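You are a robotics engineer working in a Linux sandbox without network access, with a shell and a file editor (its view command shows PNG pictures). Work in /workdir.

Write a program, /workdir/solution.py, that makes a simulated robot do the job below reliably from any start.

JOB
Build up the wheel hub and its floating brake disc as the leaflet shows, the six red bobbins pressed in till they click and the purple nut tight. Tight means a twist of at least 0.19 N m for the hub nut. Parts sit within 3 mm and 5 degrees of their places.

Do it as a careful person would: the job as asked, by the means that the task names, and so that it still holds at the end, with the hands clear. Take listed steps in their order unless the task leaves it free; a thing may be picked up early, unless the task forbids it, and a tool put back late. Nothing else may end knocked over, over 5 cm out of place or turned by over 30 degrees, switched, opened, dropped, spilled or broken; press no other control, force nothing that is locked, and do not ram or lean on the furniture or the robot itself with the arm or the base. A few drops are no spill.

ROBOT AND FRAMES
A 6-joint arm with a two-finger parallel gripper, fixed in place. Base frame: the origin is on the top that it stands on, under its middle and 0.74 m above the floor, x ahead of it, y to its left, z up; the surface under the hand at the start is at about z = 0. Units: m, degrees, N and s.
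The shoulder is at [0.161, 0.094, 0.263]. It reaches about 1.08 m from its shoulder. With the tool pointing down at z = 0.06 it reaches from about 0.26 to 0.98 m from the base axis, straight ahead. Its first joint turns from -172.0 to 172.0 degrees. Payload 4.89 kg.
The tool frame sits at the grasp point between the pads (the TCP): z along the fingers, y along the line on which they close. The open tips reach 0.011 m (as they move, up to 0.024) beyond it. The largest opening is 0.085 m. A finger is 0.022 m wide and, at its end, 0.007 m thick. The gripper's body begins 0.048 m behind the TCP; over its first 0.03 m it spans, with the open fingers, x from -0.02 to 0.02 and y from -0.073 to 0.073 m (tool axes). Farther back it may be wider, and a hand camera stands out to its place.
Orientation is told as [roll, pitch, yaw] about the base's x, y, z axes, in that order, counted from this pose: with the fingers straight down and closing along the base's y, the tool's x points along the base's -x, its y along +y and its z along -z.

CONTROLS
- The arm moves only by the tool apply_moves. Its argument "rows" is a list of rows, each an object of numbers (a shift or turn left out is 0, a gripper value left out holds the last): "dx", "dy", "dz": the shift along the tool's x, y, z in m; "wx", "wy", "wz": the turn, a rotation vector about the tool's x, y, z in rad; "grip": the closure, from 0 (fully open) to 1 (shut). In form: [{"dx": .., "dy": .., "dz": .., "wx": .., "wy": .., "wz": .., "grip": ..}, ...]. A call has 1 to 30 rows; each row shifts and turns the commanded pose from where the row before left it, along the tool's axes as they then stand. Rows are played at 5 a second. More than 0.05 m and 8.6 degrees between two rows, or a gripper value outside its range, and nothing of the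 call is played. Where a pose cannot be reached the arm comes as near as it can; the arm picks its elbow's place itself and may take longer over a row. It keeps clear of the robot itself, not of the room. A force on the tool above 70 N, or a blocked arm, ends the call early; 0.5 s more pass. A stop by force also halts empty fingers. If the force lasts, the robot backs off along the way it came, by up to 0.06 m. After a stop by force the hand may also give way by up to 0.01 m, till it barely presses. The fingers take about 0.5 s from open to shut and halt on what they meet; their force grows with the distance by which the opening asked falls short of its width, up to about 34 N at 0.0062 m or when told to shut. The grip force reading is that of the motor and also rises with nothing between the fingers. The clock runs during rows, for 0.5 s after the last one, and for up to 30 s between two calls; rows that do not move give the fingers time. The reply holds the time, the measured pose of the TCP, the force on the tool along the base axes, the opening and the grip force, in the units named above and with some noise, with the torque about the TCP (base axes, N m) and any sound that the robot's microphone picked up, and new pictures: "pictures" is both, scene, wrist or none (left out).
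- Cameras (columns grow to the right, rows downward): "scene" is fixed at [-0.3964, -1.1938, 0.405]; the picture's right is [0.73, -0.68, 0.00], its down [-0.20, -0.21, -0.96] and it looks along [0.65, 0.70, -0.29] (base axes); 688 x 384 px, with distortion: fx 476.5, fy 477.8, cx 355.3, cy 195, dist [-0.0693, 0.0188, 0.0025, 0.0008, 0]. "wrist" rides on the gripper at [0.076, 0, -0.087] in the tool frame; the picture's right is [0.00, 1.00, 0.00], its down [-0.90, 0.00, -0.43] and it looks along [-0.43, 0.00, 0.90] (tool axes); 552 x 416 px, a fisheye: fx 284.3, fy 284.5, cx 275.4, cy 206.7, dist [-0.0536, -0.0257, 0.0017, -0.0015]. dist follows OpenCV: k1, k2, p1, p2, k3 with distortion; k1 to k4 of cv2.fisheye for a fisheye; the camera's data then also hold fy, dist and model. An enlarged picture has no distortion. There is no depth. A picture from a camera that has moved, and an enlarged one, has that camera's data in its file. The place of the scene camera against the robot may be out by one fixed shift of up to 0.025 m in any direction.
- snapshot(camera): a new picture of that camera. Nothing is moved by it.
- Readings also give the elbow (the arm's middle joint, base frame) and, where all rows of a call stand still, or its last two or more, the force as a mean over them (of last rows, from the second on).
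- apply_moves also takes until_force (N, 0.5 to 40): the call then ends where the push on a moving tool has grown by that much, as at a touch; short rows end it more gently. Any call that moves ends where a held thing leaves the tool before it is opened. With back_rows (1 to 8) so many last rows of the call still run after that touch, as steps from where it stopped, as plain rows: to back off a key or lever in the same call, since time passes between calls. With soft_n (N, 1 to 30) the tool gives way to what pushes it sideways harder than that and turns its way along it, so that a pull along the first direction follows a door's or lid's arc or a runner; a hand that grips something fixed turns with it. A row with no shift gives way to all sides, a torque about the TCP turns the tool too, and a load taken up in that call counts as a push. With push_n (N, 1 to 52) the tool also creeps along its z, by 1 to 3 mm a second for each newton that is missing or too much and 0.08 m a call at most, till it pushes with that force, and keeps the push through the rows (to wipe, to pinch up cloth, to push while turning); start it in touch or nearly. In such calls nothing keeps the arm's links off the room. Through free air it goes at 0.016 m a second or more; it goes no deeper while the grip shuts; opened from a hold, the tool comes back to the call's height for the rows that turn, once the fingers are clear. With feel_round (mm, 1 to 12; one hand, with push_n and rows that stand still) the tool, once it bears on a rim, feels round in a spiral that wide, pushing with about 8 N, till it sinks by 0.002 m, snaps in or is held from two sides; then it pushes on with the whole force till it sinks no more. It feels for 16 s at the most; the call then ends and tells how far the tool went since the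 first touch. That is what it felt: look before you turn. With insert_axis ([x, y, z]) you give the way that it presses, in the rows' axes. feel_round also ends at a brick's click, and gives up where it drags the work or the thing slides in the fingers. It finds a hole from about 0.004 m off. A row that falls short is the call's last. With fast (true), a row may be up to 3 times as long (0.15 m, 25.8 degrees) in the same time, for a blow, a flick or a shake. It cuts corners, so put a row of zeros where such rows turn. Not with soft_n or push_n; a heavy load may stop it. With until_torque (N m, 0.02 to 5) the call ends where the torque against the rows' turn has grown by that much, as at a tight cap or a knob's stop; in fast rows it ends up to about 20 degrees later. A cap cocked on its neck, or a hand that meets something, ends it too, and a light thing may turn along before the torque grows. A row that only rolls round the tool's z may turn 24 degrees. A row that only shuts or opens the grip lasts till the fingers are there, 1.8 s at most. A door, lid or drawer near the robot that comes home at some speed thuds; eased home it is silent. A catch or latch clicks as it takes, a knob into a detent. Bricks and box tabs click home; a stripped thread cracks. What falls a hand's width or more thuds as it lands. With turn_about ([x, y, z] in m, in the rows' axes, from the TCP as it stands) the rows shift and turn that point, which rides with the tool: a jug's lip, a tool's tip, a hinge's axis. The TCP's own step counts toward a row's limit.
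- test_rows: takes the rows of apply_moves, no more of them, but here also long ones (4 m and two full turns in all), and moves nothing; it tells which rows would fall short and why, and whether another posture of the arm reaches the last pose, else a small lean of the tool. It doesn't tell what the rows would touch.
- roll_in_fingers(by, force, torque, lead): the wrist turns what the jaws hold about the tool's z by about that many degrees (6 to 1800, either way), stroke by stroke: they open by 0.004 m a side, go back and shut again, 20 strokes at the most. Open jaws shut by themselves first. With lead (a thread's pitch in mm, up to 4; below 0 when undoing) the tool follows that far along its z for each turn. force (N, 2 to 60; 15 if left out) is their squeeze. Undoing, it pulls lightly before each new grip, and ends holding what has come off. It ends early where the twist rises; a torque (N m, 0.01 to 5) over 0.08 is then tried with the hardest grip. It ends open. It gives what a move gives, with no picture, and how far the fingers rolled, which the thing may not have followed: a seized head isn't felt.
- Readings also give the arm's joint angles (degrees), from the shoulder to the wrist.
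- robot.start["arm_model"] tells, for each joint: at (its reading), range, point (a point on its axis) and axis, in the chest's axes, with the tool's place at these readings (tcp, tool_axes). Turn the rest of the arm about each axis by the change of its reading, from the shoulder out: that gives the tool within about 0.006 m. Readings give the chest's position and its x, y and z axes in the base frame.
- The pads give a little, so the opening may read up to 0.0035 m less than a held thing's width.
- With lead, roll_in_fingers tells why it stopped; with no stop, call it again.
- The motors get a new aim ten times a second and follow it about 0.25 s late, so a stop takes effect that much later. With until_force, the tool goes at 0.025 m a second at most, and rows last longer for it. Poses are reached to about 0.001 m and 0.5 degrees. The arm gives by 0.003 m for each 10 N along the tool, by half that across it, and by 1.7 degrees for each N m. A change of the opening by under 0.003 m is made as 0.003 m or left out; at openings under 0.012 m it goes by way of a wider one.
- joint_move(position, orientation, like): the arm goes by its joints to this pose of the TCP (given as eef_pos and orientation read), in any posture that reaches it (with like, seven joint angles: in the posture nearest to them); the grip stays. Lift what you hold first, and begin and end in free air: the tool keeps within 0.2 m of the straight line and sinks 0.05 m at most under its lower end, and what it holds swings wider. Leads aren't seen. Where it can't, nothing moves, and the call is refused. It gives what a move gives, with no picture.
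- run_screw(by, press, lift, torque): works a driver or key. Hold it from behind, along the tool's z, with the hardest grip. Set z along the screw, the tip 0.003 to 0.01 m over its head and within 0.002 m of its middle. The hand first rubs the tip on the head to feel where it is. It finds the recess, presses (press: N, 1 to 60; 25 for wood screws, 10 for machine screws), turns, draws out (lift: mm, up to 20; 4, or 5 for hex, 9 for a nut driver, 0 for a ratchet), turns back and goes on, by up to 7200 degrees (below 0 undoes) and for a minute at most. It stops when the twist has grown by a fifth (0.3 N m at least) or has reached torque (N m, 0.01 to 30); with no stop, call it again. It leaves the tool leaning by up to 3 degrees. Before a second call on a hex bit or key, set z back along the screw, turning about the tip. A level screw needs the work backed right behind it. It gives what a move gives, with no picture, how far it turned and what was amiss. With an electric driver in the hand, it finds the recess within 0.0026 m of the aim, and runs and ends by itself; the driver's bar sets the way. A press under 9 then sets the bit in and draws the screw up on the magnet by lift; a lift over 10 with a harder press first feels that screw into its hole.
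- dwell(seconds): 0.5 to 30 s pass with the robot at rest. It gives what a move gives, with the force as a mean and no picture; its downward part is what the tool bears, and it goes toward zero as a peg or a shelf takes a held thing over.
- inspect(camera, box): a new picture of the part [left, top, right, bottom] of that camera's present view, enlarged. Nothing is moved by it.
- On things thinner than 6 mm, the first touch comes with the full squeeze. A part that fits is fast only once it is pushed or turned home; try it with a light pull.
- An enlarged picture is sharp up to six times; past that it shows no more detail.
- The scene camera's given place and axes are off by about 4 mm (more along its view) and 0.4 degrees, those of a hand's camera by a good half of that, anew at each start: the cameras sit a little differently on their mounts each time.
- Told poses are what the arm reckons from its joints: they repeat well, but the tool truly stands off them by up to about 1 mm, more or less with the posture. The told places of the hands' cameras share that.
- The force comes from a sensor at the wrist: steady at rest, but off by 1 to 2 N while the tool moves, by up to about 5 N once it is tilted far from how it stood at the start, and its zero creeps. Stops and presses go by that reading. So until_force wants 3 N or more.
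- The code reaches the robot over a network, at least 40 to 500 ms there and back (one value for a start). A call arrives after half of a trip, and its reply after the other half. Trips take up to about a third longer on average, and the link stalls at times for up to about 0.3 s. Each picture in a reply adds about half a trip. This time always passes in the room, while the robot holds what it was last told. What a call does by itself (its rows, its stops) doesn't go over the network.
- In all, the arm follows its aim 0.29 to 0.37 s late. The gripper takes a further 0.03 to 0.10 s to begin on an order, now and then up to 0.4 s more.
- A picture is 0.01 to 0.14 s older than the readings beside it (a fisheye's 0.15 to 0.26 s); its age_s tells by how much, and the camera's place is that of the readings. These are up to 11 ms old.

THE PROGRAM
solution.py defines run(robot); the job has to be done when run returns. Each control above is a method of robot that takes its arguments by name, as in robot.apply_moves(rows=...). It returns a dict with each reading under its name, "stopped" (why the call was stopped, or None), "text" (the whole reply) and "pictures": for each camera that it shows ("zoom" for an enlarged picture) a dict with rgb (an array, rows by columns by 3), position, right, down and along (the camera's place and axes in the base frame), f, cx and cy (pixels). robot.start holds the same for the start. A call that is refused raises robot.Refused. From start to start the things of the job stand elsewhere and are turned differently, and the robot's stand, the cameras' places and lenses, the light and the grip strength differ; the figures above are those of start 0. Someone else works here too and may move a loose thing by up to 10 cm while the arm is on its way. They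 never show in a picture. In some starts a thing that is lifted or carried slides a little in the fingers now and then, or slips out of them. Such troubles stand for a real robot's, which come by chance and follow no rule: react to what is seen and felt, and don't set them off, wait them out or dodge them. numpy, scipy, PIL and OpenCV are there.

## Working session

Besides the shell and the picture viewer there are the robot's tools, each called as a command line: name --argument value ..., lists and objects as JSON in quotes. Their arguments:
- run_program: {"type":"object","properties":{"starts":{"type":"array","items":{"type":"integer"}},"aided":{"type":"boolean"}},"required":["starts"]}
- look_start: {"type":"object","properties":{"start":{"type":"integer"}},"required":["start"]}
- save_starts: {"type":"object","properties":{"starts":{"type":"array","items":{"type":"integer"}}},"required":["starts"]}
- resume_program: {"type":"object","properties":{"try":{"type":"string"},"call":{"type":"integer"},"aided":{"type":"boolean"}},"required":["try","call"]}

Start 0 reads:
time: 0.0
eef_pos: [0.5001, -0.274, 0.3812]
orientation: [0.0, 0.0, 0.0]
contact_force: [0.0, 0.0, 0.0]
moment: [0.0, 0.0, 0.0]
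opening: 0.0851
grasp_force: 0.0
joint angles: [-46.9, 1.9, 0.0, 97.6, 99.5, 90.0, -46.9]
elbow: [0.0749, -0.0049, 0.688]
chest position: [-0.0001, 0.0001, 0.2627]
chest axes: [[1.0, 0.0, 0.0], [0.0, 1.0, 0.0], [0.0, 0.0, 1.0]]
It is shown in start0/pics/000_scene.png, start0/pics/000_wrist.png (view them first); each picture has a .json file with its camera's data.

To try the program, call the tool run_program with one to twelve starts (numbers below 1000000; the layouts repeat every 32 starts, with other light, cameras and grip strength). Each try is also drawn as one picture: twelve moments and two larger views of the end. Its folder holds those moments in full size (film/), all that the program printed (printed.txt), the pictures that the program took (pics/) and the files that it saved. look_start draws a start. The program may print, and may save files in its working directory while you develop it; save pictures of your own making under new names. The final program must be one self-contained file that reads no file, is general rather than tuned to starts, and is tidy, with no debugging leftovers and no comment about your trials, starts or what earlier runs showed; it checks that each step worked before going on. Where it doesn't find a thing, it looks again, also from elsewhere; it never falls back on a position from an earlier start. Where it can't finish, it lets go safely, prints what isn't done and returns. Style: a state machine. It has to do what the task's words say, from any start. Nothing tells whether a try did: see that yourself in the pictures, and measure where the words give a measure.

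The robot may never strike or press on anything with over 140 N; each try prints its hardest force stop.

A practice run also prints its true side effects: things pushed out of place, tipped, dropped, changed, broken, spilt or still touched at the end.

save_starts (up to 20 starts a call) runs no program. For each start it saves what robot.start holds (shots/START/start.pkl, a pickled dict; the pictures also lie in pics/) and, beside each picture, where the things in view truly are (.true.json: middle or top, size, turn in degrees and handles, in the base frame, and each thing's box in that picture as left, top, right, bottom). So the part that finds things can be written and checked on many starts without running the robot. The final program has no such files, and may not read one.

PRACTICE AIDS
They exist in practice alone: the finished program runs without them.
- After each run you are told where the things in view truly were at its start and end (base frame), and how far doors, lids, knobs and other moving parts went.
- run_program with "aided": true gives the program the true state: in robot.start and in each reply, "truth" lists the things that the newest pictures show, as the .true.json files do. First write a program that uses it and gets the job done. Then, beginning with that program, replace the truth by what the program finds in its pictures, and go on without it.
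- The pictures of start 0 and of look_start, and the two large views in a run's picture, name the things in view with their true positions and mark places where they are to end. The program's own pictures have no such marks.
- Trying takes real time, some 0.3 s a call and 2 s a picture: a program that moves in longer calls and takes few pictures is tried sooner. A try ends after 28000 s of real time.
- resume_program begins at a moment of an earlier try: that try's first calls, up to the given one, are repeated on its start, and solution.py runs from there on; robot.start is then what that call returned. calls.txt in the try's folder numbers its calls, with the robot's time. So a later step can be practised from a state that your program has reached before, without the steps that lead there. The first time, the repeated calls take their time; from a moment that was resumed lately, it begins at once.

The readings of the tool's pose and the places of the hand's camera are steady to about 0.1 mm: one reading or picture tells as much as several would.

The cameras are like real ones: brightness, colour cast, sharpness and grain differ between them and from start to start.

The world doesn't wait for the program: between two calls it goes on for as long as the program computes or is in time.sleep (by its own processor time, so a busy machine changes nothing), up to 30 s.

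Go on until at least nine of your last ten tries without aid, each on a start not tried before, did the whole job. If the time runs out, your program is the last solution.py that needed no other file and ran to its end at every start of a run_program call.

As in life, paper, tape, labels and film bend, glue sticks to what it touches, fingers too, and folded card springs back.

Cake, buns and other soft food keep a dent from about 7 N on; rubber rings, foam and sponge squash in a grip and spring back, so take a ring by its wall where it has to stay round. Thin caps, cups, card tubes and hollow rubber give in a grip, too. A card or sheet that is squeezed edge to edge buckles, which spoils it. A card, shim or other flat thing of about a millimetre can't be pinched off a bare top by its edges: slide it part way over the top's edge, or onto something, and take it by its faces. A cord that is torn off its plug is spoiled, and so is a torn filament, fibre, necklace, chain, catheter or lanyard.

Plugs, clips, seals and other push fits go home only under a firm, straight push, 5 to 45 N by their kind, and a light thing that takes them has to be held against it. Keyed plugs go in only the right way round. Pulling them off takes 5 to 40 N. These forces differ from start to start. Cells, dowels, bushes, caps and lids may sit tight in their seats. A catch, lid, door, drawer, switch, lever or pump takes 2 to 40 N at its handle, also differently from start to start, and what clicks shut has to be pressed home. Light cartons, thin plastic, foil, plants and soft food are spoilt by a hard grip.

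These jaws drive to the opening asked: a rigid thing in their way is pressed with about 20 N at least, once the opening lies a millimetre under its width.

```bash
cd /workdir; ls -laR . | head -50; cat start0/pics/*.json; nproc; free -g; python3 -c "import cv2, scipy, numpy; print(cv2.__version__, scipy.__version__, numpy.__version__)"
```

```text
.:
total 16
drwxr-xr-x  4 agent agent 4096 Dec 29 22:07 .
drwxr-xr-x 22 root  root  4096 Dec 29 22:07 ..
drwxr-xr-x  2 agent agent 4096 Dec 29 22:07 pics
drwxr-xr-x  3 agent agent 4096 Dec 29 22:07 start0

./pics:
total 8
drwxr-xr-x 2 agent agent 4096 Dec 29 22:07 .
drwxr-xr-x 4 agent agent 4096 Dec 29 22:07 ..

./start0:
total 12
drwxr-xr-x 3 agent agent 4096 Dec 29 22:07 .
drwxr-xr-x 4 agent agent 4096 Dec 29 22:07 ..
drwxr-xr-x 2 agent agent 4096 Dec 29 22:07 pics

./start0/pics:
total 656
drwxr-xr-x 2 agent agent   4096 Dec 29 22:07 .
drwxr-xr-x 3 agent agent   4096 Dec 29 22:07 ..
-rw-r--r-- 1 agent agent    275 Jan  1  1970 000_scene.json
-rw-r--r-- 1 agent agent 364933 Jan  1  1970 000_scene.png
-rw-r--r-- 1 agent agent    275 Jan  1  1970 000_wrist.json
-rw-r--r-- 1 agent agent 285412 Jan  1  1970 000_wrist.png
{"position": [-0.3964, -1.1938, 0.405], "right": [0.73, -0.6835, 0.0], "down": [-0.1993, -0.2129, -0.9565], "along": [0.6538, 0.6982, -0.2917], "f": 476.5, "cx": 355.3, "cy": 195.0, "fy": 477.8, "dist": [-0.0693, 0.0188, 0.0025, 0.0008, 0], "model": "radial", "age_s": 0.021}{"position": [0.4235, -0.274, 0.4685], "right": [0.0005, 1.0, -0.0004], "down": [0.9023, -0.0003, 0.4312], "along": [0.4312, -0.0005, -0.9023], "f": 284.3, "cx": 275.4, "cy": 206.7, "fy": 284.5, "dist": [-0.0536, -0.0257, 0.0017, -0.0015], "model": "fisheye", "age_s": 0.235}2
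               total        used        free      shared  buff/cache   available
Mem:               3           0           3           0           0           3
Swap:              0           0           0
4.12.0 1.16.1 2.3.5
```

View /workdir/start0/pics/000_scene.png

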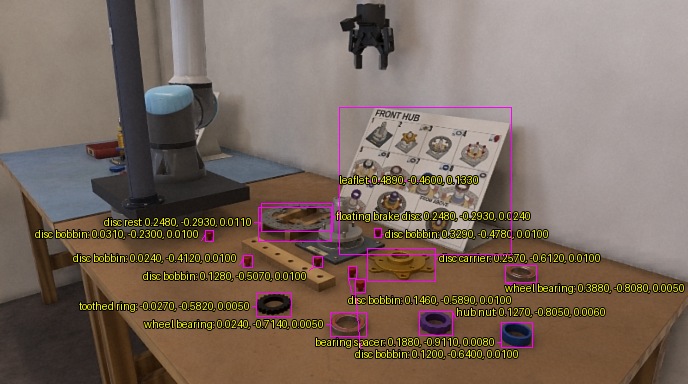

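View /workdir/start0/pics/000_wrist.png

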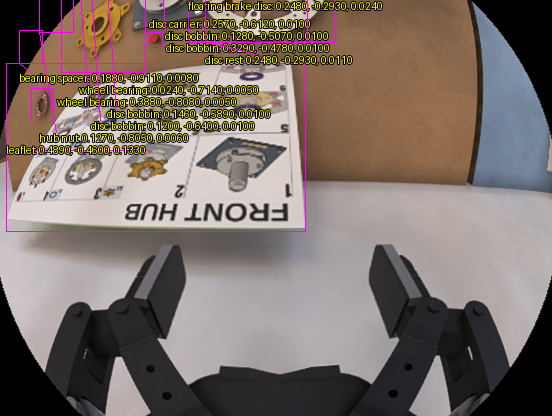

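save_starts --starts '[0,1,2,3,4,5,6,7,8,9,10,11,12,13,14,15]'

```text
shots/0: start.pkl, pics/000_scene.true.json, pics/000_wrist.true.json
shots/1: start.pkl, pics/000_scene.true.json, pics/000_wrist.true.json
shots/2: start.pkl, pics/000_scene.true.json, pics/000_wrist.true.json
shots/3: start.pkl, pics/000_scene.true.json, pics/000_wrist.true.json
shots/4: start.pkl, pics/000_scene.true.json, pics/000_wrist.true.json
shots/5: start.pkl, pics/000_scene.true.json, pics/000_wrist.true.json
shots/6: start.pkl, pics/000_scene.true.json, pics/000_wrist.true.json
shots/7: start.pkl, pics/000_scene.true.json, pics/000_wrist.true.json
shots/8: start.pkl, pics/000_scene.true.json, pics/000_wrist.true.json
shots/9: start.pkl, pics/000_scene.true.json, pics/000_wrist.true.json
shots/10: start.pkl, pics/000_scene.true.json, pics/000_wrist.true.json
shots/11: start.pkl, pics/000_scene.true.json, pics/000_wrist.true.json
shots/12: start.pkl, pics/000_scene.true.json, pics/000_wrist.true.json
shots/13: start.pkl, pics/000_scene.true.json, pics/000_wrist.true.json
shots/14: start.pkl, pics/000_scene.true.json, pics/000_wrist.true.json
shots/15: start.pkl, pics/000_scene.true.json, pics/000_wrist.true.json
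```

```bash
cd /workdir; ls -R . | head -80
```

```text
.:
pics
shots
start0

./pics:

./shots:
0
1
10
11
12
13
14
15
2
3
4
5
6
7
8
9

./shots/0:
pics
start.pkl

./shots/0/pics:
000_scene.json
000_scene.png
000_scene.true.json
000_wrist.json
000_wrist.png
000_wrist.true.json

./shots/1:
pics
start.pkl

./shots/1/pics:
000_scene.json
000_scene.png
000_scene.true.json
000_wrist.json
000_wrist.png
000_wrist.true.json

./shots/10:
pics
start.pkl

./shots/10/pics:
000_scene.json
000_scene.png
000_scene.true.json
000_wrist.json
000_wrist.png
000_wrist.true.json

./shots/11:
pics
start.pkl

./shots/11/pics:
000_scene.json
000_scene.png
000_scene.true.json
000_wrist.json
000_wrist.png
000_wrist.true.json

./shots/12:
pics
start.pkl

./shots/12/pics:
000_scene.json
000_scene.png
```

```bash
cd /workdir; cat shots/0/pics/000_scene.true.json; echo; python3 -c "
import pickle
d=pickle.load(open('shots/0/start.pkl','rb'))
for k,v in d.items():
    if k=='pictures':
        for c,p in v.items(): print(c,{a:(b if a!='rgb' else b.shape) for a,b in p.items()})
    else: print(k,v)
"
```

```text
{"time_s": 0.0, "things": [{"name": "disc carrier", "centre": [0.257, -0.612, 0.01], "size": [0.145, 0.13, 0.019], "yaw": -72.0, "tilt": 0, "foot_top_z": [0.0, 0.019], "box": [367, 248, 435, 281]}, {"name": "floating brake disc", "centre": [0.248, -0.293, 0.024], "size": [0.2, 0.197, 0.004], "yaw": -73.0, "tilt": 0, "foot_top_z": [0.022, 0.026], "box": [261, 203, 332, 231]}, {"name": "toothed ring", "centre": [-0.027, -0.582, 0.005], "size": [0.058, 0.058, 0.009], "yaw": 69.0, "tilt": 0, "foot_top_z": [0.0, 0.009], "box": [256, 293, 291, 316]}, {"name": "wheel bearing", "centre": [0.388, -0.808, 0.005], "size": [0.055, 0.055, 0.01], "yaw": 41.0, "tilt": 0, "foot_top_z": [0.0, 0.01], "box": [505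, 265, 536, 282]}, {"name": "bearing spacer", "centre": [0.188, -0.911, 0.008], "size": [0.044, 0.044, 0.015], "yaw": 169.0, "tilt": 0, "foot_top_z": [0.0, 0.015], "box": [501, 322, 532, 347]}, {"name": "wheel bearing", "centre": [0.024, -0.714, 0.005], "size": [0.055, 0.055, 0.01], "yaw": -151.0, "tilt": 0, "foot_top_z": [0.0, 0.01], "box": [330, 312, 366, 336]}, {"name": "disc bobbin", "centre": [0.128, -0.507, 0.01], "size": [0.017, 0.017, 0.02], "yaw": 147.0, "tilt": 0, "foot_top_z": [0.0, 0.02], "box": [313, 256, 322, 267]}, {"name": "disc bobbin", "centre": [0.146, -0.589, 0.01], "size": [0.017, 0.017, 0.02], "yaw": 12.0, "tilt": 0, "foot_top_z": [0.0, 0.02], "box": [348, 266, 356, 278]}, {"name": "disc bobbin", "centre": [0.329, -0.478, 0.01], "size": [0.017, 0.017, 0.02], "yaw": 77.0, "tilt": 0, "foot_top_z": [0.0, 0.02], "box": [374, 228, 381, 237]}, {"name": "disc bobbin", "centre": [0.12, -0.64, 0.01], "size": [0.017, 0.017, 0.02], "yaw": -86.0, "tilt": 0, "foot_top_z": [0.0, 0.02], "box": [355, 279, 365, 292]}, {"name": "disc bobbin", "centre": [0.031, -0.23, 0.01], "size": [0.017, 0.017, 0.02], "yaw": -100.0, "tilt": 0, "foot_top_z": [0.0, 0.02], "box": [205, 230, 213, 241]}, {"name": "disc bobbin", "centre": [0.024, -0.412, 0.01], "size": [0.017, 0.017, 0.02], "yaw": -24.0, "tilt": 0, "foot_top_z": [0.0, 0.02], "box": [243, 255, 252, 267]}, {"name": "hub nut", "centre": [0.127, -0.805, 0.006], "size": [0.05, 0.05, 0.012], "yaw": -169.0, "tilt": 0, "foot_top_z": [0.0, 0.012], "box": [419, 311, 452, 335]}, {"name": "leaflet", "centre": [0.489, -0.46, 0.133], "size": [0.42, 0.193, 0.265], "yaw": -90.0, "tilt": 0, "foot_top_z": [0.0, 0.265], "box": [339, 107, 511, 254]}, {"name": "disc rest", "centre": [0.248, -0.293, 0.011], "size": [0.106, 0.19, 0.022], "yaw":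 -81.0, "tilt": 0, "foot_top_z": [0.0, 0.022], "box": [258, 207, 331, 241]}]}
stopped None
text time: 0.0
eef_pos: [0.5001, -0.274, 0.3812]
orientation: [0.0, 0.0, 0.0]
contact_force: [0.0, 0.0, 0.0]
moment: [0.0, 0.0, 0.0]
opening: 0.0851
grasp_force: 0.0
joint angles: [-46.9, 1.9, 0.0, 97.6, 99.5, 90.0, -46.9]
elbow: [0.0749, -0.0049, 0.688]
chest position: [-0.0001, 0.0001, 0.2627]
chest axes: [[1.0, 0.0, 0.0], [0.0, 1.0, 0.0], [0.0, 0.0, 1.0]]
time 0.0
eef_pos [0.5001, -0.274, 0.3812]
orientation [0.0, 0.0, 0.0]
contact_force [0.0, 0.0, 0.0]
moment [0.0, 0.0, 0.0]
opening 0.0851
grasp_force 0.0
joint angles [-46.9, 1.9, 0.0, 97.6, 99.5, 90.0, -46.9]
elbow [0.0749, -0.0049, 0.688]
chest position [-0.0001, 0.0001, 0.2627]
chest axes [[1.0, 0.0, 0.0], [0.0, 1.0, 0.0], [0.0, 0.0, 1.0]]
scene {'position': array([-0.3964, -1.1938,  0.405 ]), 'right': array([ 0.73  , -0.6835,  0.    ]), 'down': array([-0.1993, -0.2129, -0.9565]), 'along': array([ 0.6538,  0.6982, -0.2917]), 'f': 476.5, 'cx': 355.3, 'cy': 195.0, 'fy': 477.8, 'dist': array([-0.0693,  0.0188,  0.0025,  0.0008,  0.    ]), 'model': 'radial', 'age_s': 0.021, 'rgb': (384, 688, 3)}
wrist {'position': array([ 0.4235, -0.274 ,  0.4685]), 'right': array([ 5.e-04,  1.e+00, -4.e-04]), 'down': array([ 9.023e-01, -3.000e-04,  4.312e-01]), 'along': array([ 4.312e-01, -5.000e-04, -9.023e-01]), 'f': 284.3, 'cx': 275.4, 'cy': 206.7, 'fy': 284.5, 'dist': array([-0.0536, -0.0257,  0.0017, -0.0015]), 'model': 'fisheye', 'age_s': 0.235, 'rgb': (416, 552, 3)}
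arm_model {'at': [-46.88, 1.89, 0.0, 97.57, 99.48, 89.99, -46.87], 'range': [[-170.0, 170.0], [-95.0, 112.0], [0.0, 0.0], [2.0, 164.0], [-66.0, 273.0], [-170.0, 170.0], [-175.0, 175.0]], 'point': [[0.06, 0.0, 0.0], [0.1607, 0.0943, 0.0], [0.1607, 0.0943, 0.0], [0.0747, -0.0054, 0.4248], [0.339, -0.2877, 0.3604], [0.4317, -0.2009, 0.3604], [0.5001, -0.2739, 0.2604]], 'axis': [[0.0, 0.0, 1.0], [0.7299, 0.6836, 0.0], [0.0, 0.0, 0.0], [0.7299, 0.6836, 0.0], [-0.7299, -0.6836, 0.0], [-0.6836, 0.7299, -0.0003], [0.0003, -0.0001, -1.0]], 'slides': [False, False, False, False, False, False, False], 'tcp': [0.5001, -0.2739, 0.1184], 'tool_axes': [[-1.0, 0.0001, -0.0003], [0.0001, 1.0, -0.0001], [0.0003, -0.0001, -1.0]]}
```

```bash
cd /workdir; mkdir -p my; python3 -c "
import cv2, numpy as np
for k in range(2):
    ims=[cv2.imread(f'shots/{i}/pics/000_scene.png') for i in range(8*k,8*k+8)]
    print([i.shape for i in ims])
    ims=[cv2.resize(i,(688,384)) for i in ims]
    cv2.imwrite(f'my/m{k}.png',np.vstack([np.hstack(ims[2*r:2*r+2]) for r in range(4)]))
"
```

```text
[(384, 688, 3), (384, 688, 3), (384, 688, 3), (384, 688, 3), (384, 688, 3), (384, 688, 3), (384, 688, 3), (384, 688, 3)]
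[(384, 688, 3), (384, 688, 3), (384, 688, 3), (384, 688, 3), (384, 688, 3), (384, 688, 3), (384, 688, 3), (384, 688, 3)]
```

View /workdir/my/m0.png

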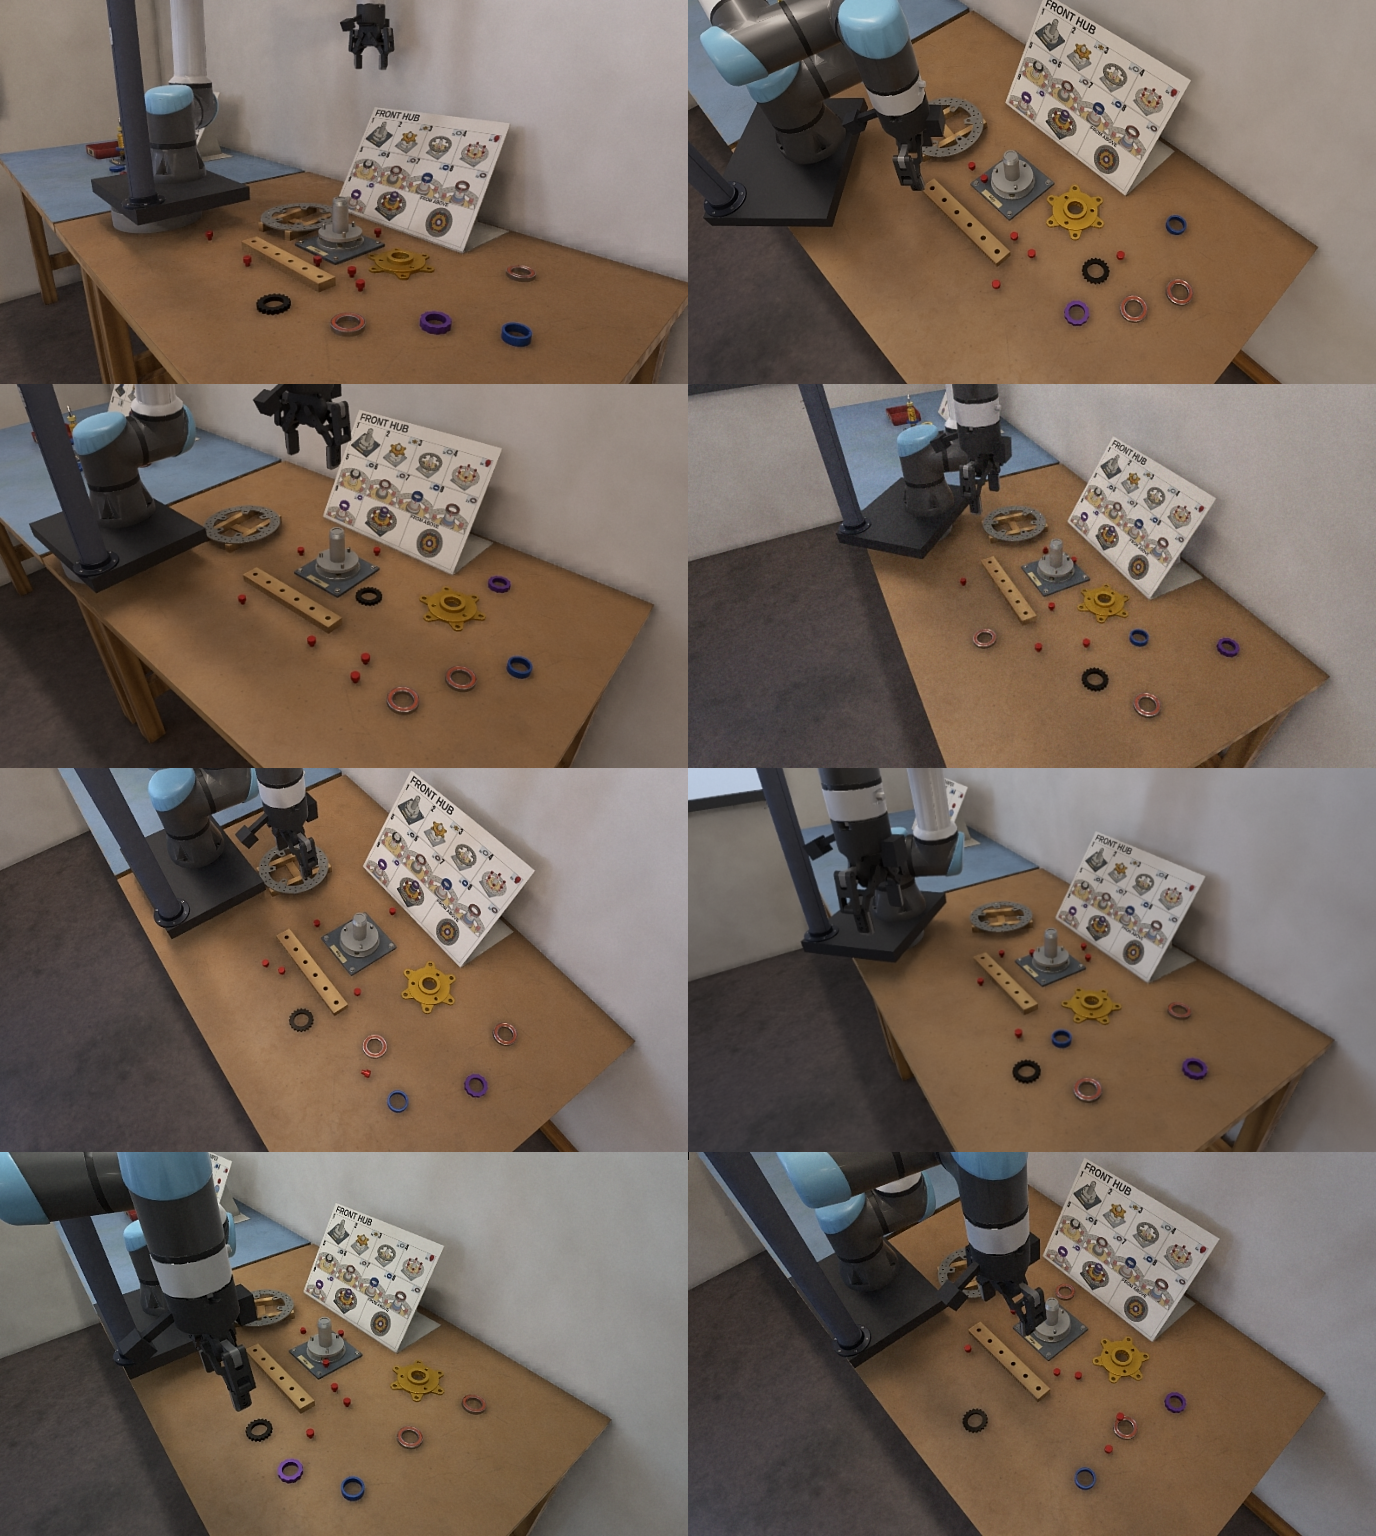

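save_starts --starts '[16,17,18,19,20,21,22,23,24,25,26,27,28,29,30,31]'

```text
shots/16: start.pkl, pics/000_scene.true.json, pics/000_wrist.true.json
shots/17: start.pkl, pics/000_scene.true.json, pics/000_wrist.true.json
shots/18: start.pkl, pics/000_scene.true.json, pics/000_wrist.true.json
shots/19: start.pkl, pics/000_scene.true.json, pics/000_wrist.true.json
shots/20: start.pkl, pics/000_scene.true.json, pics/000_wrist.true.json
shots/21: start.pkl, pics/000_scene.true.json, pics/000_wrist.true.json
shots/22: start.pkl, pics/000_scene.true.json, pics/000_wrist.true.json
shots/23: start.pkl, pics/000_scene.true.json, pics/000_wrist.true.json
shots/24: start.pkl, pics/000_scene.true.json, pics/000_wrist.true.json
shots/25: start.pkl, pics/000_scene.true.json, pics/000_wrist.true.json
shots/26: start.pkl, pics/000_scene.true.json, pics/000_wrist.true.json
shots/27: start.pkl, pics/000_scene.true.json, pics/000_wrist.true.json
shots/28: start.pkl, pics/000_scene.true.json, pics/000_wrist.true.json
shots/29: start.pkl, pics/000_scene.true.json, pics/000_wrist.true.json
shots/30: start.pkl, pics/000_scene.true.json, pics/000_wrist.true.json
shots/31: start.pkl, pics/000_scene.true.json, pics/000_wrist.true.json
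```

```bash
cd /workdir; python3 -c "
import json,pickle
for i in range(32):
    d=pickle.load(open(f'shots/{i}/start.pkl','rb'))
    t=json.load(open(f'shots/{i}/pics/000_scene.true.json'))['things']
    print(i,d['eef_pos'],d['orientation'],d['joint angles'],d['chest position'],d['chest axes'][0], len(t))
    for x in t:
        if x['tilt']!=0 or x['foot_top_z'][0]>0.0005 and 'brake' not in x['name']: print('    ',x)
"
```

```text
0 [0.5001, -0.274, 0.3812] [0.0, 0.0, 0.0] [-46.9, 1.9, 0.0, 97.6, 99.5, 90.0, -46.9] [-0.0001, 0.0001, 0.2627] [1.0, 0.0, 0.0] 15
1 [0.3947, -0.223, 0.3009] [0.0, 0.0, 0.0] [-53.1, -12.0, 0.0, 122.3, 110.3, 90.0, -53.1] [0.0001, 0.0, 0.263] [1.0, 0.0, 0.0] 15
     {'name': 'disc bobbin', 'centre': [0.456, -0.056, 0.018], 'size': [0.017, 0.017, 0.02], 'yaw': -131.0, 'tilt': 0, 'foot_top_z': [0.008, 0.028], 'box': [293, 174, 300, 184]}
2 [0.167, -0.5683, 0.364] [0.0, 0.0, 0.0] [-92.7, 10.5, 0.0, 90.5, 101.0, 90.0, -92.7] [0.0001, 0.0, 0.2631] [1.0, 0.0, 0.0] 14
3 [0.4021, -0.3182, 0.3541] [0.0, -0.3, -0.1] [-59.7, -4.7, 0.0, 108.1, 103.6, 89.7, -59.7] [0.0001, 0.0001, 0.2629] [1.0, 0.0, 0.0] 14
     {'name': 'disc bobbin', 'centre': [0.432, -0.004, 0.01], 'size': [0.017, 0.017, 0.02], 'yaw': -42.0, 'tilt': 180, 'foot_top_z': [0.0, 0.02], 'box': [354, 163, 361, 170]}
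     {'name': 'disc bobbin', 'centre': [0.527, -0.042, 0.018], 'size': [0.017, 0.017, 0.02], 'yaw': -13.0, 'tilt': 0, 'foot_top_z': [0.008, 0.028], 'box': [383, 172, 389, 180]}
4 [0.1573, -0.4107, 0.3443] [0.0, 0.0, -0.1] [-95.2, -10.9, 0.0, 114.7, 103.8, 90.0, -95.1] [0.0002, 0.0, 0.2629] [1.0, 0.0, 0.0] 15
     {'name': 'disc bobbin', 'centre': [0.088, -0.752, 0.009], 'size': [0.017, 0.017, 0.02], 'yaw': 34.0, 'tilt': 90, 'foot_top_z': [-0.003, 0.02], 'box': [361, 301, 371, 310]}
5 [0.3376, -0.4982, 0.3759] [0.0, 0.0, 0.0] [-74.5, 9.1, 0.0, 90.3, 99.5, 90.0, -74.5] [-0.0001, 0.0001, 0.263] [1.0, 0.0, 0.0] 13
     {'name': 'disc bobbin', 'centre': [0.466, -0.033, 0.018], 'size': [0.017, 0.017, 0.02], 'yaw': 103.0, 'tilt': 0, 'foot_top_z': [0.008, 0.028], 'box': [341, 181, 347, 189]}
6 [-0.0201, -0.645, 0.3253] [0.0, 0.0, 0.0] [-109.0, 21.3, 0.0, 82.1, 103.5, 90.0, -109.0] [-0.0001, -0.0002, 0.2631] [1.0, 0.0, 0.0] 13
     {'name': 'disc bobbin', 'centre': [0.335, -0.24, 0.008], 'size': [0.017, 0.017, 0.02], 'yaw': 156.0, 'tilt': 90, 'foot_top_z': [-0.003, 0.02], 'box': [300, 175, 306, 183]}
     {'name': 'disc bobbin', 'centre': [0.399, -0.335, 0.018], 'size': [0.017, 0.017, 0.02], 'yaw': 94.0, 'tilt': 0, 'foot_top_z': [0.008, 0.028], 'box': [338, 178, 344, 186]}
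     {'name': 'disc bobbin', 'centre': [0.294, -0.41, 0.018], 'size': [0.017, 0.017, 0.02], 'yaw': 24.0, 'tilt': 0, 'foot_top_z': [0.008, 0.028], 'box': [323, 207, 330, 216]}
7 [0.1033, -0.5444, 0.4009] [-0.1, 0.0, 0.0] [-99.7, 5.3, 0.0, 91.0, 96.4, 90.0, -99.7] [-0.0, 0.0, 0.263] [1.0, 0.0, 0.0] 14
     {'name': 'disc bobbin', 'centre': [0.266, -0.706, 0.02], 'size': [0.017, 0.017, 0.02], 'yaw': 39.0, 'tilt': 0, 'foot_top_z': [0.01, 0.03], 'box': [428, 260, 436, 269]}
8 [0.3045, -0.3599, 0.3676] [0.0, 0.0, 0.0] [-73.7, -9.6, 0.0, 110.3, 100.6, 90.0, -73.8] [-0.0002, 0.0001, 0.2631] [1.0, 0.0, 0.0] 15
     {'name': 'disc bobbin', 'centre': [0.274, -0.376, 0.018], 'size': [0.017, 0.017, 0.02], 'yaw': 154.0, 'tilt': 0, 'foot_top_z': [0.008, 0.028], 'box': [319, 181, 327, 191]}
     {'name': 'disc bobbin', 'centre': [0.281, -0.425, 0.01], 'size': [0.017, 0.017, 0.02], 'yaw': 89.0, 'tilt': 180, 'foot_top_z': [0.0, 0.02], 'box': [336, 196, 344, 205]}
9 [0.4346, -0.2478, 0.3592] [0.0, 0.0, 0.0] [-50.8, -7.4, 0.0, 109.6, 102.3, 90.0, -50.8] [0.0002, 0.0, 0.2629] [1.0, -0.0002, 0.0] 14
     {'name': 'disc bobbin', 'centre': [0.482, -0.392, 0.008], 'size': [0.017, 0.017, 0.02], 'yaw': -27.0, 'tilt': 90, 'foot_top_z': [-0.003, 0.02], 'box': [328, 267, 338, 276]}
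     {'name': 'disc bobbin', 'centre': [0.556, -0.023, 0.018], 'size': [0.017, 0.017, 0.02], 'yaw': 120.0, 'tilt': 0, 'foot_top_z': [0.008, 0.028]}
10 [0.4627, -0.1823, 0.3265] [0.0, 0.0, 0.0] [-42.0, -7.2, 0.0, 114.5, 107.2, 90.0, -42.0] [0.0, 0.0001, 0.2627] [1.0, -0.0002, 0.0] 16
11 [-0.0531, 0.5156, 0.401] [0.0, 0.0, -0.2] [87.7, 2.8, 0.0, 93.7, 96.6, 90.0, 87.8] [0.0, 0.0001, 0.2629] [1.0, -0.0004, 0.0] 14
     {'name': 'disc bobbin', 'centre': [0.174, 0.424, 0.018], 'size': [0.017, 0.017, 0.02], 'yaw': -97.0, 'tilt': 0, 'foot_top_z': [0.008, 0.028], 'box': [330, 193, 337, 201]}
     {'name': 'disc bobbin', 'centre': [0.068, 0.507, 0.018], 'size': [0.017, 0.017, 0.02], 'yaw': 152.0, 'tilt': 0, 'foot_top_z': [0.008, 0.028], 'box': [381, 195, 388, 204]}
12 [0.151, -0.6101, 0.322] [0.0, 0.0, -0.1] [-94.1, 17.0, 0.0, 88.5, 105.5, 90.0, -93.9] [0.0, 0.0001, 0.2628] [1.0, 0.0, 0.0] 14
13 [0.18, -0.522, 0.2929] [-0.1, 0.0, 0.0] [-91.5, 7.6, 0.0, 104.8, 112.5, 90.0, -91.5] [0.0001, -0.0001, 0.2629] [1.0, 0.0, 0.0] 14
14 [0.5634, 0.3951, 0.3369] [0.0, 0.0, 0.1] [25.9, 19.8, 0.0, 82.6, 102.4, 90.0, 25.9] [-0.0016, 0.0002, 0.2631] [1.0, 0.0009, 0.0] 14
15 [0.5014, -0.1388, 0.3256] [0.0, 0.0, 0.0] [-34.3, -4.1, 0.0, 111.9, 107.7, 90.0, -34.3] [-0.0001, 0.0001, 0.2631] [1.0, 0.0, 0.0] 15
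     {'name': 'disc bobbin', 'centre': [0.263, -0.34, 0.018], 'size': [0.017, 0.017, 0.02], 'yaw': 160.0, 'tilt': 0, 'foot_top_z': [0.008, 0.028], 'box': [289, 190, 296, 197]}
16 [0.5346, -0.2156, 0.343] [-0.1, 0.0, 0.0] [-39.3, 3.4, 0.0, 101.7, 105.1, 90.1, -39.3] [-0.0002, 0.0, 0.2629] [1.0, 0.0, 0.0] 15
17 [-0.1189, -0.7669, 0.3034] [0.0, 0.0, 0.0] [-112.9, 42.1, 0.0, 52.6, 94.8, 90.0, -112.9] [-0.0001, -0.0001, 0.2631] [1.0, 0.0, 0.0] 13
     {'name': 'disc bobbin', 'centre': [0.27, -0.392, 0.018], 'size': [0.017, 0.017, 0.02], 'yaw': 132.0, 'tilt': 0, 'foot_top_z': [0.008, 0.028], 'box': [336, 197, 343, 205]}
18 [0.3456, -0.3693, 0.3468] [-0.2, 0.1, 0.1] [-68.9, -4.4, 0.0, 108.9, 104.6, 90.2, -69.0] [0.0, 0.0, 0.2631] [1.0, 0.0, 0.0] 16
     {'name': 'disc bobbin', 'centre': [0.313, -0.355, 0.018], 'size': [0.017, 0.017, 0.02], 'yaw': 157.0, 'tilt': 0, 'foot_top_z': [0.008, 0.028]}
19 [0.4648, -0.3243, 0.3527] [0.0, 0.0, 0.0] [-53.7, 2.7, 0.0, 101.0, 103.8, 90.0, -53.7] [-0.0, -0.0, 0.2629] [1.0, 0.0, 0.0] 14
20 [0.2146, -0.5819, 0.3235] [0.0, 0.0, 0.0] [-88.0, 15.0, 0.0, 90.9, 106.0, 90.0, -88.0] [0.0, -0.0001, 0.2629] [1.0, 0.0, 0.0] 14
     {'name': 'disc bobbin', 'centre': [0.274, -0.36, 0.018], 'size': [0.017, 0.017, 0.02], 'yaw': -4.0, 'tilt': 0, 'foot_top_z': [0.008, 0.028], 'box': [341, 171, 348, 180]}
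21 [0.4302, -0.2065, 0.3574] [-0.1, -0.1, 0.2] [-47.6, -11.1, 0.0, 113.0, 102.0, 90.0, -47.8] [-0.0, -0.0001, 0.2629] [1.0, 0.0, 0.0] 15
22 [0.4157, -0.3274, 0.3545] [0.0, 0.0, 0.0] [-58.7, -2.3, 0.0, 105.7, 103.5, 90.0, -58.7] [0.0001, 0.0001, 0.263] [1.0, 0.0, 0.0] 16
     {'name': 'disc bobbin', 'centre': [0.38, -0.407, 0.018], 'size': [0.017, 0.017, 0.02], 'yaw': -9.0, 'tilt': 0, 'foot_top_z': [0.008, 0.028]}
23 [0.5199, 0.2435, 0.3646] [0.0, 0.0, 0.0] [13.0, 2.6, 0.0, 99.3, 101.9, 90.0, 13.0] [-0.0, 0.0, 0.2629] [1.0, 0.0, 0.0] 15
24 [0.2528, 0.4614, 0.3926] [0.1, -0.1, 0.0] [51.8, -1.0, 0.0, 98.8, 98.0, 90.0, 51.7] [0.0003, 0.0002, 0.2629] [1.0, 0.0, 0.0] 14
     {'name': 'disc bobbin', 'centre': [0.257, 0.614, 0.019], 'size': [0.017, 0.017, 0.02], 'yaw': 8.0, 'tilt': 0, 'foot_top_z': [0.009, 0.029], 'box': [376, 246, 383, 254]}
25 [0.2452, 0.4072, 0.2942] [0.0, 0.0, 0.1] [48.1, -4.8, 0.0, 117.3, 112.6, 90.0, 48.0] [-0.0, 0.0001, 0.2631] [1.0, 0.0004, 0.0] 16
     {'name': 'disc bobbin', 'centre': [0.419, 0.223, 0.018], 'size': [0.017, 0.017, 0.02], 'yaw': 72.0, 'tilt': 0, 'foot_top_z': [0.008, 0.028], 'box': [320, 192, 327, 199]}
     {'name': 'disc bobbin', 'centre': [0.464, 0.264, 0.018], 'size': [0.017, 0.017, 0.02], 'yaw': 77.0, 'tilt': 0, 'foot_top_z': [0.008, 0.028], 'box': [344, 192, 351, 201]}
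26 [0.3979, -0.2, 0.328] [0.0, 0.0, 0.0] [-50.6, -14.8, 0.0, 120.2, 105.3, 90.0, -50.6] [0.0, 0.0001, 0.263] [1.0, 0.0, 0.0] 14
     {'name': 'disc bobbin', 'centre': [0.408, -0.042, 0.008], 'size': [0.017, 0.017, 0.02], 'yaw': 42.0, 'tilt': 90, 'foot_top_z': [-0.003, 0.02], 'box': [320, 165, 327, 173]}
     {'name': 'disc bobbin', 'centre': [0.464, -0.035, 0.018], 'size': [0.017, 0.017, 0.02], 'yaw': 32.0, 'tilt': 0, 'foot_top_z': [0.008, 0.028], 'box': [341, 165, 347, 173]}
27 [0.0563, -0.5664, 0.3602] [0.1, 0.0, 0.0] [-104.0, 9.1, 0.0, 92.8, 101.8, 90.0, -104.0] [-0.0001, -0.0001, 0.2631] [1.0, 0.0, 0.0] 14
     {'name': 'disc bobbin', 'centre': [0.256, -0.416, 0.018], 'size': [0.017, 0.017, 0.02], 'yaw': 86.0, 'tilt': 0, 'foot_top_z': [0.008, 0.028], 'box': [356, 175, 362, 184]}
     {'name': 'disc bobbin', 'centre': [0.39, -0.301, 0.008], 'size': [0.017, 0.017, 0.02], 'yaw': -109.0, 'tilt': 90, 'foot_top_z': [-0.002, 0.018], 'box': [390, 137, 397, 143]}
28 [0.4032, -0.2956, 0.3388] [0.0, 0.0, 0.0] [-58.0, -6.1, 0.0, 111.5, 105.4, 90.0, -58.0] [0.0001, 0.0, 0.2632] [1.0, 0.0, 0.0] 16
     {'name': 'disc bobbin', 'centre': [0.346, -0.393, 0.018], 'size': [0.017, 0.017, 0.02], 'yaw': 120.0, 'tilt': 0, 'foot_top_z': [0.008, 0.028], 'box': [339, 163, 344, 169]}
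     {'name': 'disc bobbin', 'centre': [0.119, -0.658, 0.019], 'size': [0.017, 0.017, 0.02], 'yaw': -66.0, 'tilt': 0, 'foot_top_z': [0.009, 0.029], 'box': [325, 263, 332, 272]}
29 [0.4581, -0.0091, 0.3531] [0.0, 0.0, 0.0] [-21.0, -14.9, 0.0, 116.5, 101.6, 90.0, -21.0] [0.0001, 0.0001, 0.2629] [1.0, 0.0, 0.0] 14
30 [0.5353, 0.2787, 0.3903] [0.0, 0.0, 0.0] [16.3, 6.2, 0.0, 91.6, 97.8, 90.0, 16.3] [0.0, 0.0001, 0.263] [1.0, -0.0002, 0.0] 14
31 [0.1927, -0.4055, 0.3376] [0.0, 0.0, 0.0] [-90.2, -10.0, 0.0, 115.0, 105.1, 90.0, -90.2] [-0.0001, 0.0003, 0.2631] [1.0, 0.0, 0.0] 16
     {'name': 'disc bobbin', 'centre': [0.371, -0.484, 0.008], 'size': [0.017, 0.017, 0.02], 'yaw': -99.0, 'tilt': 67, 'foot_top_z': [-0.007, 0.022], 'box': [350, 173, 357, 181]}
```

View /workdir/my/m1.png

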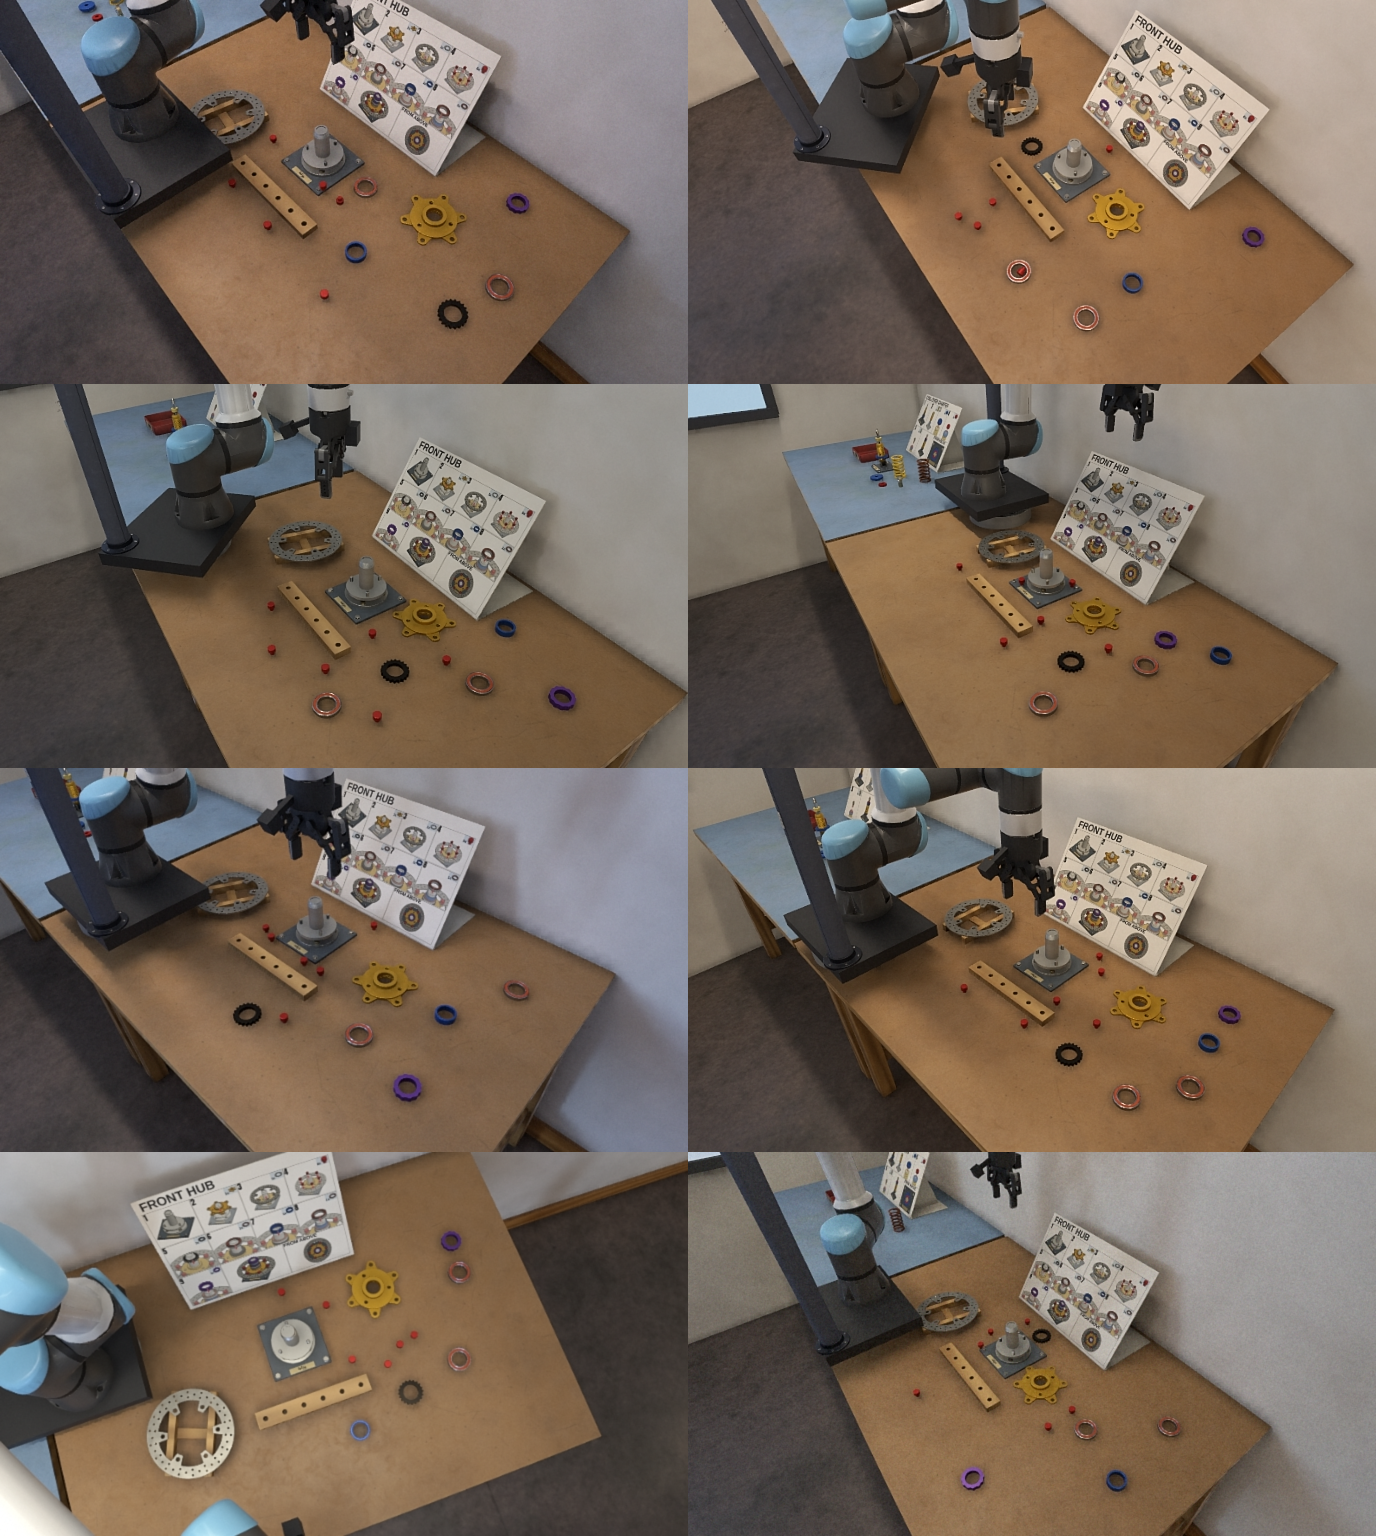

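```bash
cd /workdir; cat > my/layouts.py <<'E'
import json,pickle,cv2,numpy as np
tiles=[]
names=set()
for i in range(32):
    d=pickle.load(open(f'shots/{i}/start.pkl','rb'))
    t=json.load(open(f'shots/{i}/pics/000_scene.true.json'))['things']+json.load(open(f'shots/{i}/pics/000_wrist.true.json'))['things']
    im=np.full((400,300,3),255,np.uint8)
    P=lambda x,y:(int(60+x*200),int(200-y*200))
    cv2.circle(im,P(0,0),10,(0,0,0),1);cv2.circle(im,P(0,0),196,(200,200,200),1);cv2.circle(im,P(0,0),52,(200,200,200),1)
    rmax=0;rmin=9
    for x in t:
        names.add(x['name'])
        c=x['centre']
        col={'disc carrier':(0,180,220),'floating brake disc':(128,128,128),'toothed ring':(0,0,0),'wheel bearing':(150,150,255),'bearing spacer':(255,0,0),'disc bobbin':(0,0,255),'hub nut':(200,0,200)}.get(x['name'])
        if col:
            cv2.circle(im,P(*c[:2]),max(2,int(x['size'][0]*100)),col,1 if x['size'][0]>.02 else -1)
            r=np.hypot(*c[:2]); rmax=max(rmax,r); rmin=min(rmin,r)
        elif x['name']=='leaflet':
            b=cv2.boxPoints((tuple(c[:2]),tuple(x['size'][:2]),x['yaw']))
            cv2.polylines(im,[np.array([P(*p) for p in b])],True,(0,160,0))
    cv2.drawMarker(im,P(*d['eef_pos'][:2]),(0,0,0))
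    cv2.drawMarker(im,P(*d['pictures']['scene']['position'][:2]),(255,0,0),cv2.MARKER_DIAMOND,8)
    cv2.putText(im,f'{i} r {rmin:.2f}-{rmax:.2f}',(5,15),0,.5,(0,0,0))
    cv2.rectangle(im,(0,0),(299,399),(0,0,0))
    tiles.append(im)
    print(i,round(rmin,2),round(rmax,2),d['pictures']['scene']['position'],d['pictures']['scene']['f'],d['pictures']['wrist']['f'],d['pictures']['wrist']['dist'],[(x['centre'],x['yaw']) for x in t if x['name']=='leaflet'][:1])
print(names)
cv2.imwrite('my/layouts.png',np.vstack([np.hstack(tiles[8*r:8*r+8]) for r in range(4)]))
E
python3 my/layouts.py
```

```text
0 0.23 0.93 [-0.3964 -1.1938  0.405 ] 476.5 284.3 [-0.0536 -0.0257  0.0017 -0.0015] [([0.489, -0.46, 0.133], -90.0)]
1 0.36 0.94 [ 0.5961 -0.6992  0.9243] 473.8 284.3 [-0.0536 -0.0257  0.0017 -0.0015] []
2 0.33 0.98 [-0.3602 -1.1151  0.6619] 495.2 284.3 [-0.0536 -0.0257  0.0017 -0.0015] []
3 0.31 0.98 [ 0.71   -0.979   0.7666] 426.9 284.3 [-0.0536 -0.0257  0.0017 -0.0015] []
4 0.31 0.96 [-0.111  -0.9924  0.9822] 452.1 284.3 [-0.0536 -0.0257  0.0017 -0.0015] []
5 0.36 0.96 [ 0.6895 -1.0188  0.6788] 431.9 284.3 [-0.0536 -0.0257  0.0017 -0.0015] []
6 0.3 0.88 [-0.1189 -1.0537  0.6793] 396.5 284.3 [-0.0536 -0.0257  0.0017 -0.0015] []
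7 0.32 0.86 [-0.1119 -0.8705  0.8929] 414.0 284.3 [-0.0536 -0.0257  0.0017 -0.0015] []
8 0.24 0.9 [-0.1014 -0.9066  0.8339] 461.5 284.3 [-0.0536 -0.0257  0.0017 -0.0015] [([0.589, -0.31, 0.133], -90.0)]
9 0.35 1.03 [ 0.5975 -0.8255  0.9931] 473.7 284.3 [-0.0536 -0.0257  0.0017 -0.0015] []
10 0.32 1.02 [ 0.6807 -1.0278  0.7633] 493.5 284.3 [-0.0536 -0.0257  0.0017 -0.0015] [([0.706, 0.055, 0.133], -45.0)]
11 0.27 0.9 [0.6641 1.217  0.6498] 424.7 284.3 [-0.0536 -0.0257  0.0017 -0.0015] [([-0.139, 0.46, 0.133], 90.0)]
12 0.29 1.01 [-0.3131 -1.1176  0.7131] 461.3 284.3 [-0.0536 -0.0257  0.0017 -0.0015] []
13 0.36 1.01 [-0.3414 -1.0922  0.7598] 449.7 284.3 [-0.0536 -0.0257  0.0017 -0.0015] []
14 0.3 0.91 [0.4284 0.5141 1.15  ] 495.2 284.3 [-0.0536 -0.0257  0.0017 -0.0015] []
15 0.29 0.98 [-0.0853 -1.0892  0.7987] 384.9 284.3 [-0.0536 -0.0257  0.0017 -0.0015] [([0.589, -0.41, 0.133], -90.0)]
16 0.32 0.95 [-0.1005 -1.0051  0.934 ] 406.1 284.3 [-0.0536 -0.0257  0.0017 -0.0015] [([0.539, -0.36, 0.133], -90.0)]
17 0.29 0.88 [-0.1586 -1.1165  0.7746] 448.9 284.3 [-0.0536 -0.0257  0.0017 -0.0015] []
18 0.26 0.96 [-0.1625 -1.0648  0.8598] 461.4 284.3 [-0.0536 -0.0257  0.0017 -0.0015] [([0.539, -0.41, 0.133], -90.0)]
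19 0.32 0.95 [ 0.6651 -0.8471  0.9029] 454.0 284.3 [-0.0536 -0.0257  0.0017 -0.0015] []
20 0.33 0.92 [-0.1731 -1.19    0.6986] 495.2 284.3 [-0.0536 -0.0257  0.0017 -0.0015] []
21 0.3 0.98 [-0.3276 -1.1426  0.6667] 443.0 284.3 [-0.0536 -0.0257  0.0017 -0.0015] [([0.589, -0.46, 0.133], -90.0)]
22 0.3 1.06 [-0.2374 -1.1433  0.7581] 495.2 284.3 [-0.0536 -0.0257  0.0017 -0.0015] [([0.577, -0.437, 0.133], -89.0)]
23 0.32 1.0 [ 0.5527 -0.8536  0.9077] 451.6 284.3 [-0.0536 -0.0257  0.0017 -0.0015] [([0.696, 0.129, 0.133], -44.0)]
24 0.23 0.95 [0.8393 0.636  0.8387] 438.6 284.3 [-0.0536 -0.0257  0.0017 -0.0015] []
25 0.26 0.9 [ 1.0222 -0.2386  0.8035] 426.3 284.3 [-0.0536 -0.0257  0.0017 -0.0015] [([0.375, 0.51, 0.133], 1.0)]
26 0.31 1.0 [ 0.7504 -0.827   0.8499] 425.1 284.3 [-0.0536 -0.0257  0.0017 -0.0015] []
27 0.26 0.9 [ 0.062  -1.0203  0.8738] 416.8 284.3 [-0.0536 -0.0257  0.0017 -0.0015] []
28 0.37 1.02 [-0.1541 -1.1183  0.8551] 406.1 284.3 [-0.0536 -0.0257  0.0017 -0.0015] [([0.589, -0.46, 0.133], -90.0)]
29 0.29 1.02 [-0.2946 -0.4474  1.1444] 495.2 284.3 [-0.0536 -0.0257  0.0017 -0.0015] []
30 0.34 0.95 [ 0.7351 -0.6966  0.9427] 438.5 284.3 [-0.0536 -0.0257  0.0017 -0.0015] [([0.706, 0.126, 0.133], -45.0)]
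31 0.32 1.02 [-0.3523 -1.0361  0.7596] 430.3 284.3 [-0.0536 -0.0257  0.0017 -0.0015] [([0.539, -0.46, 0.133], -90.0)]
{'bobbin board', 'disc rest', 'floating brake disc', 'disc bobbin', 'wheel bearing', 'toothed ring', 'hub nut', 'bearing spacer', 'leaflet', 'disc carrier'}
```

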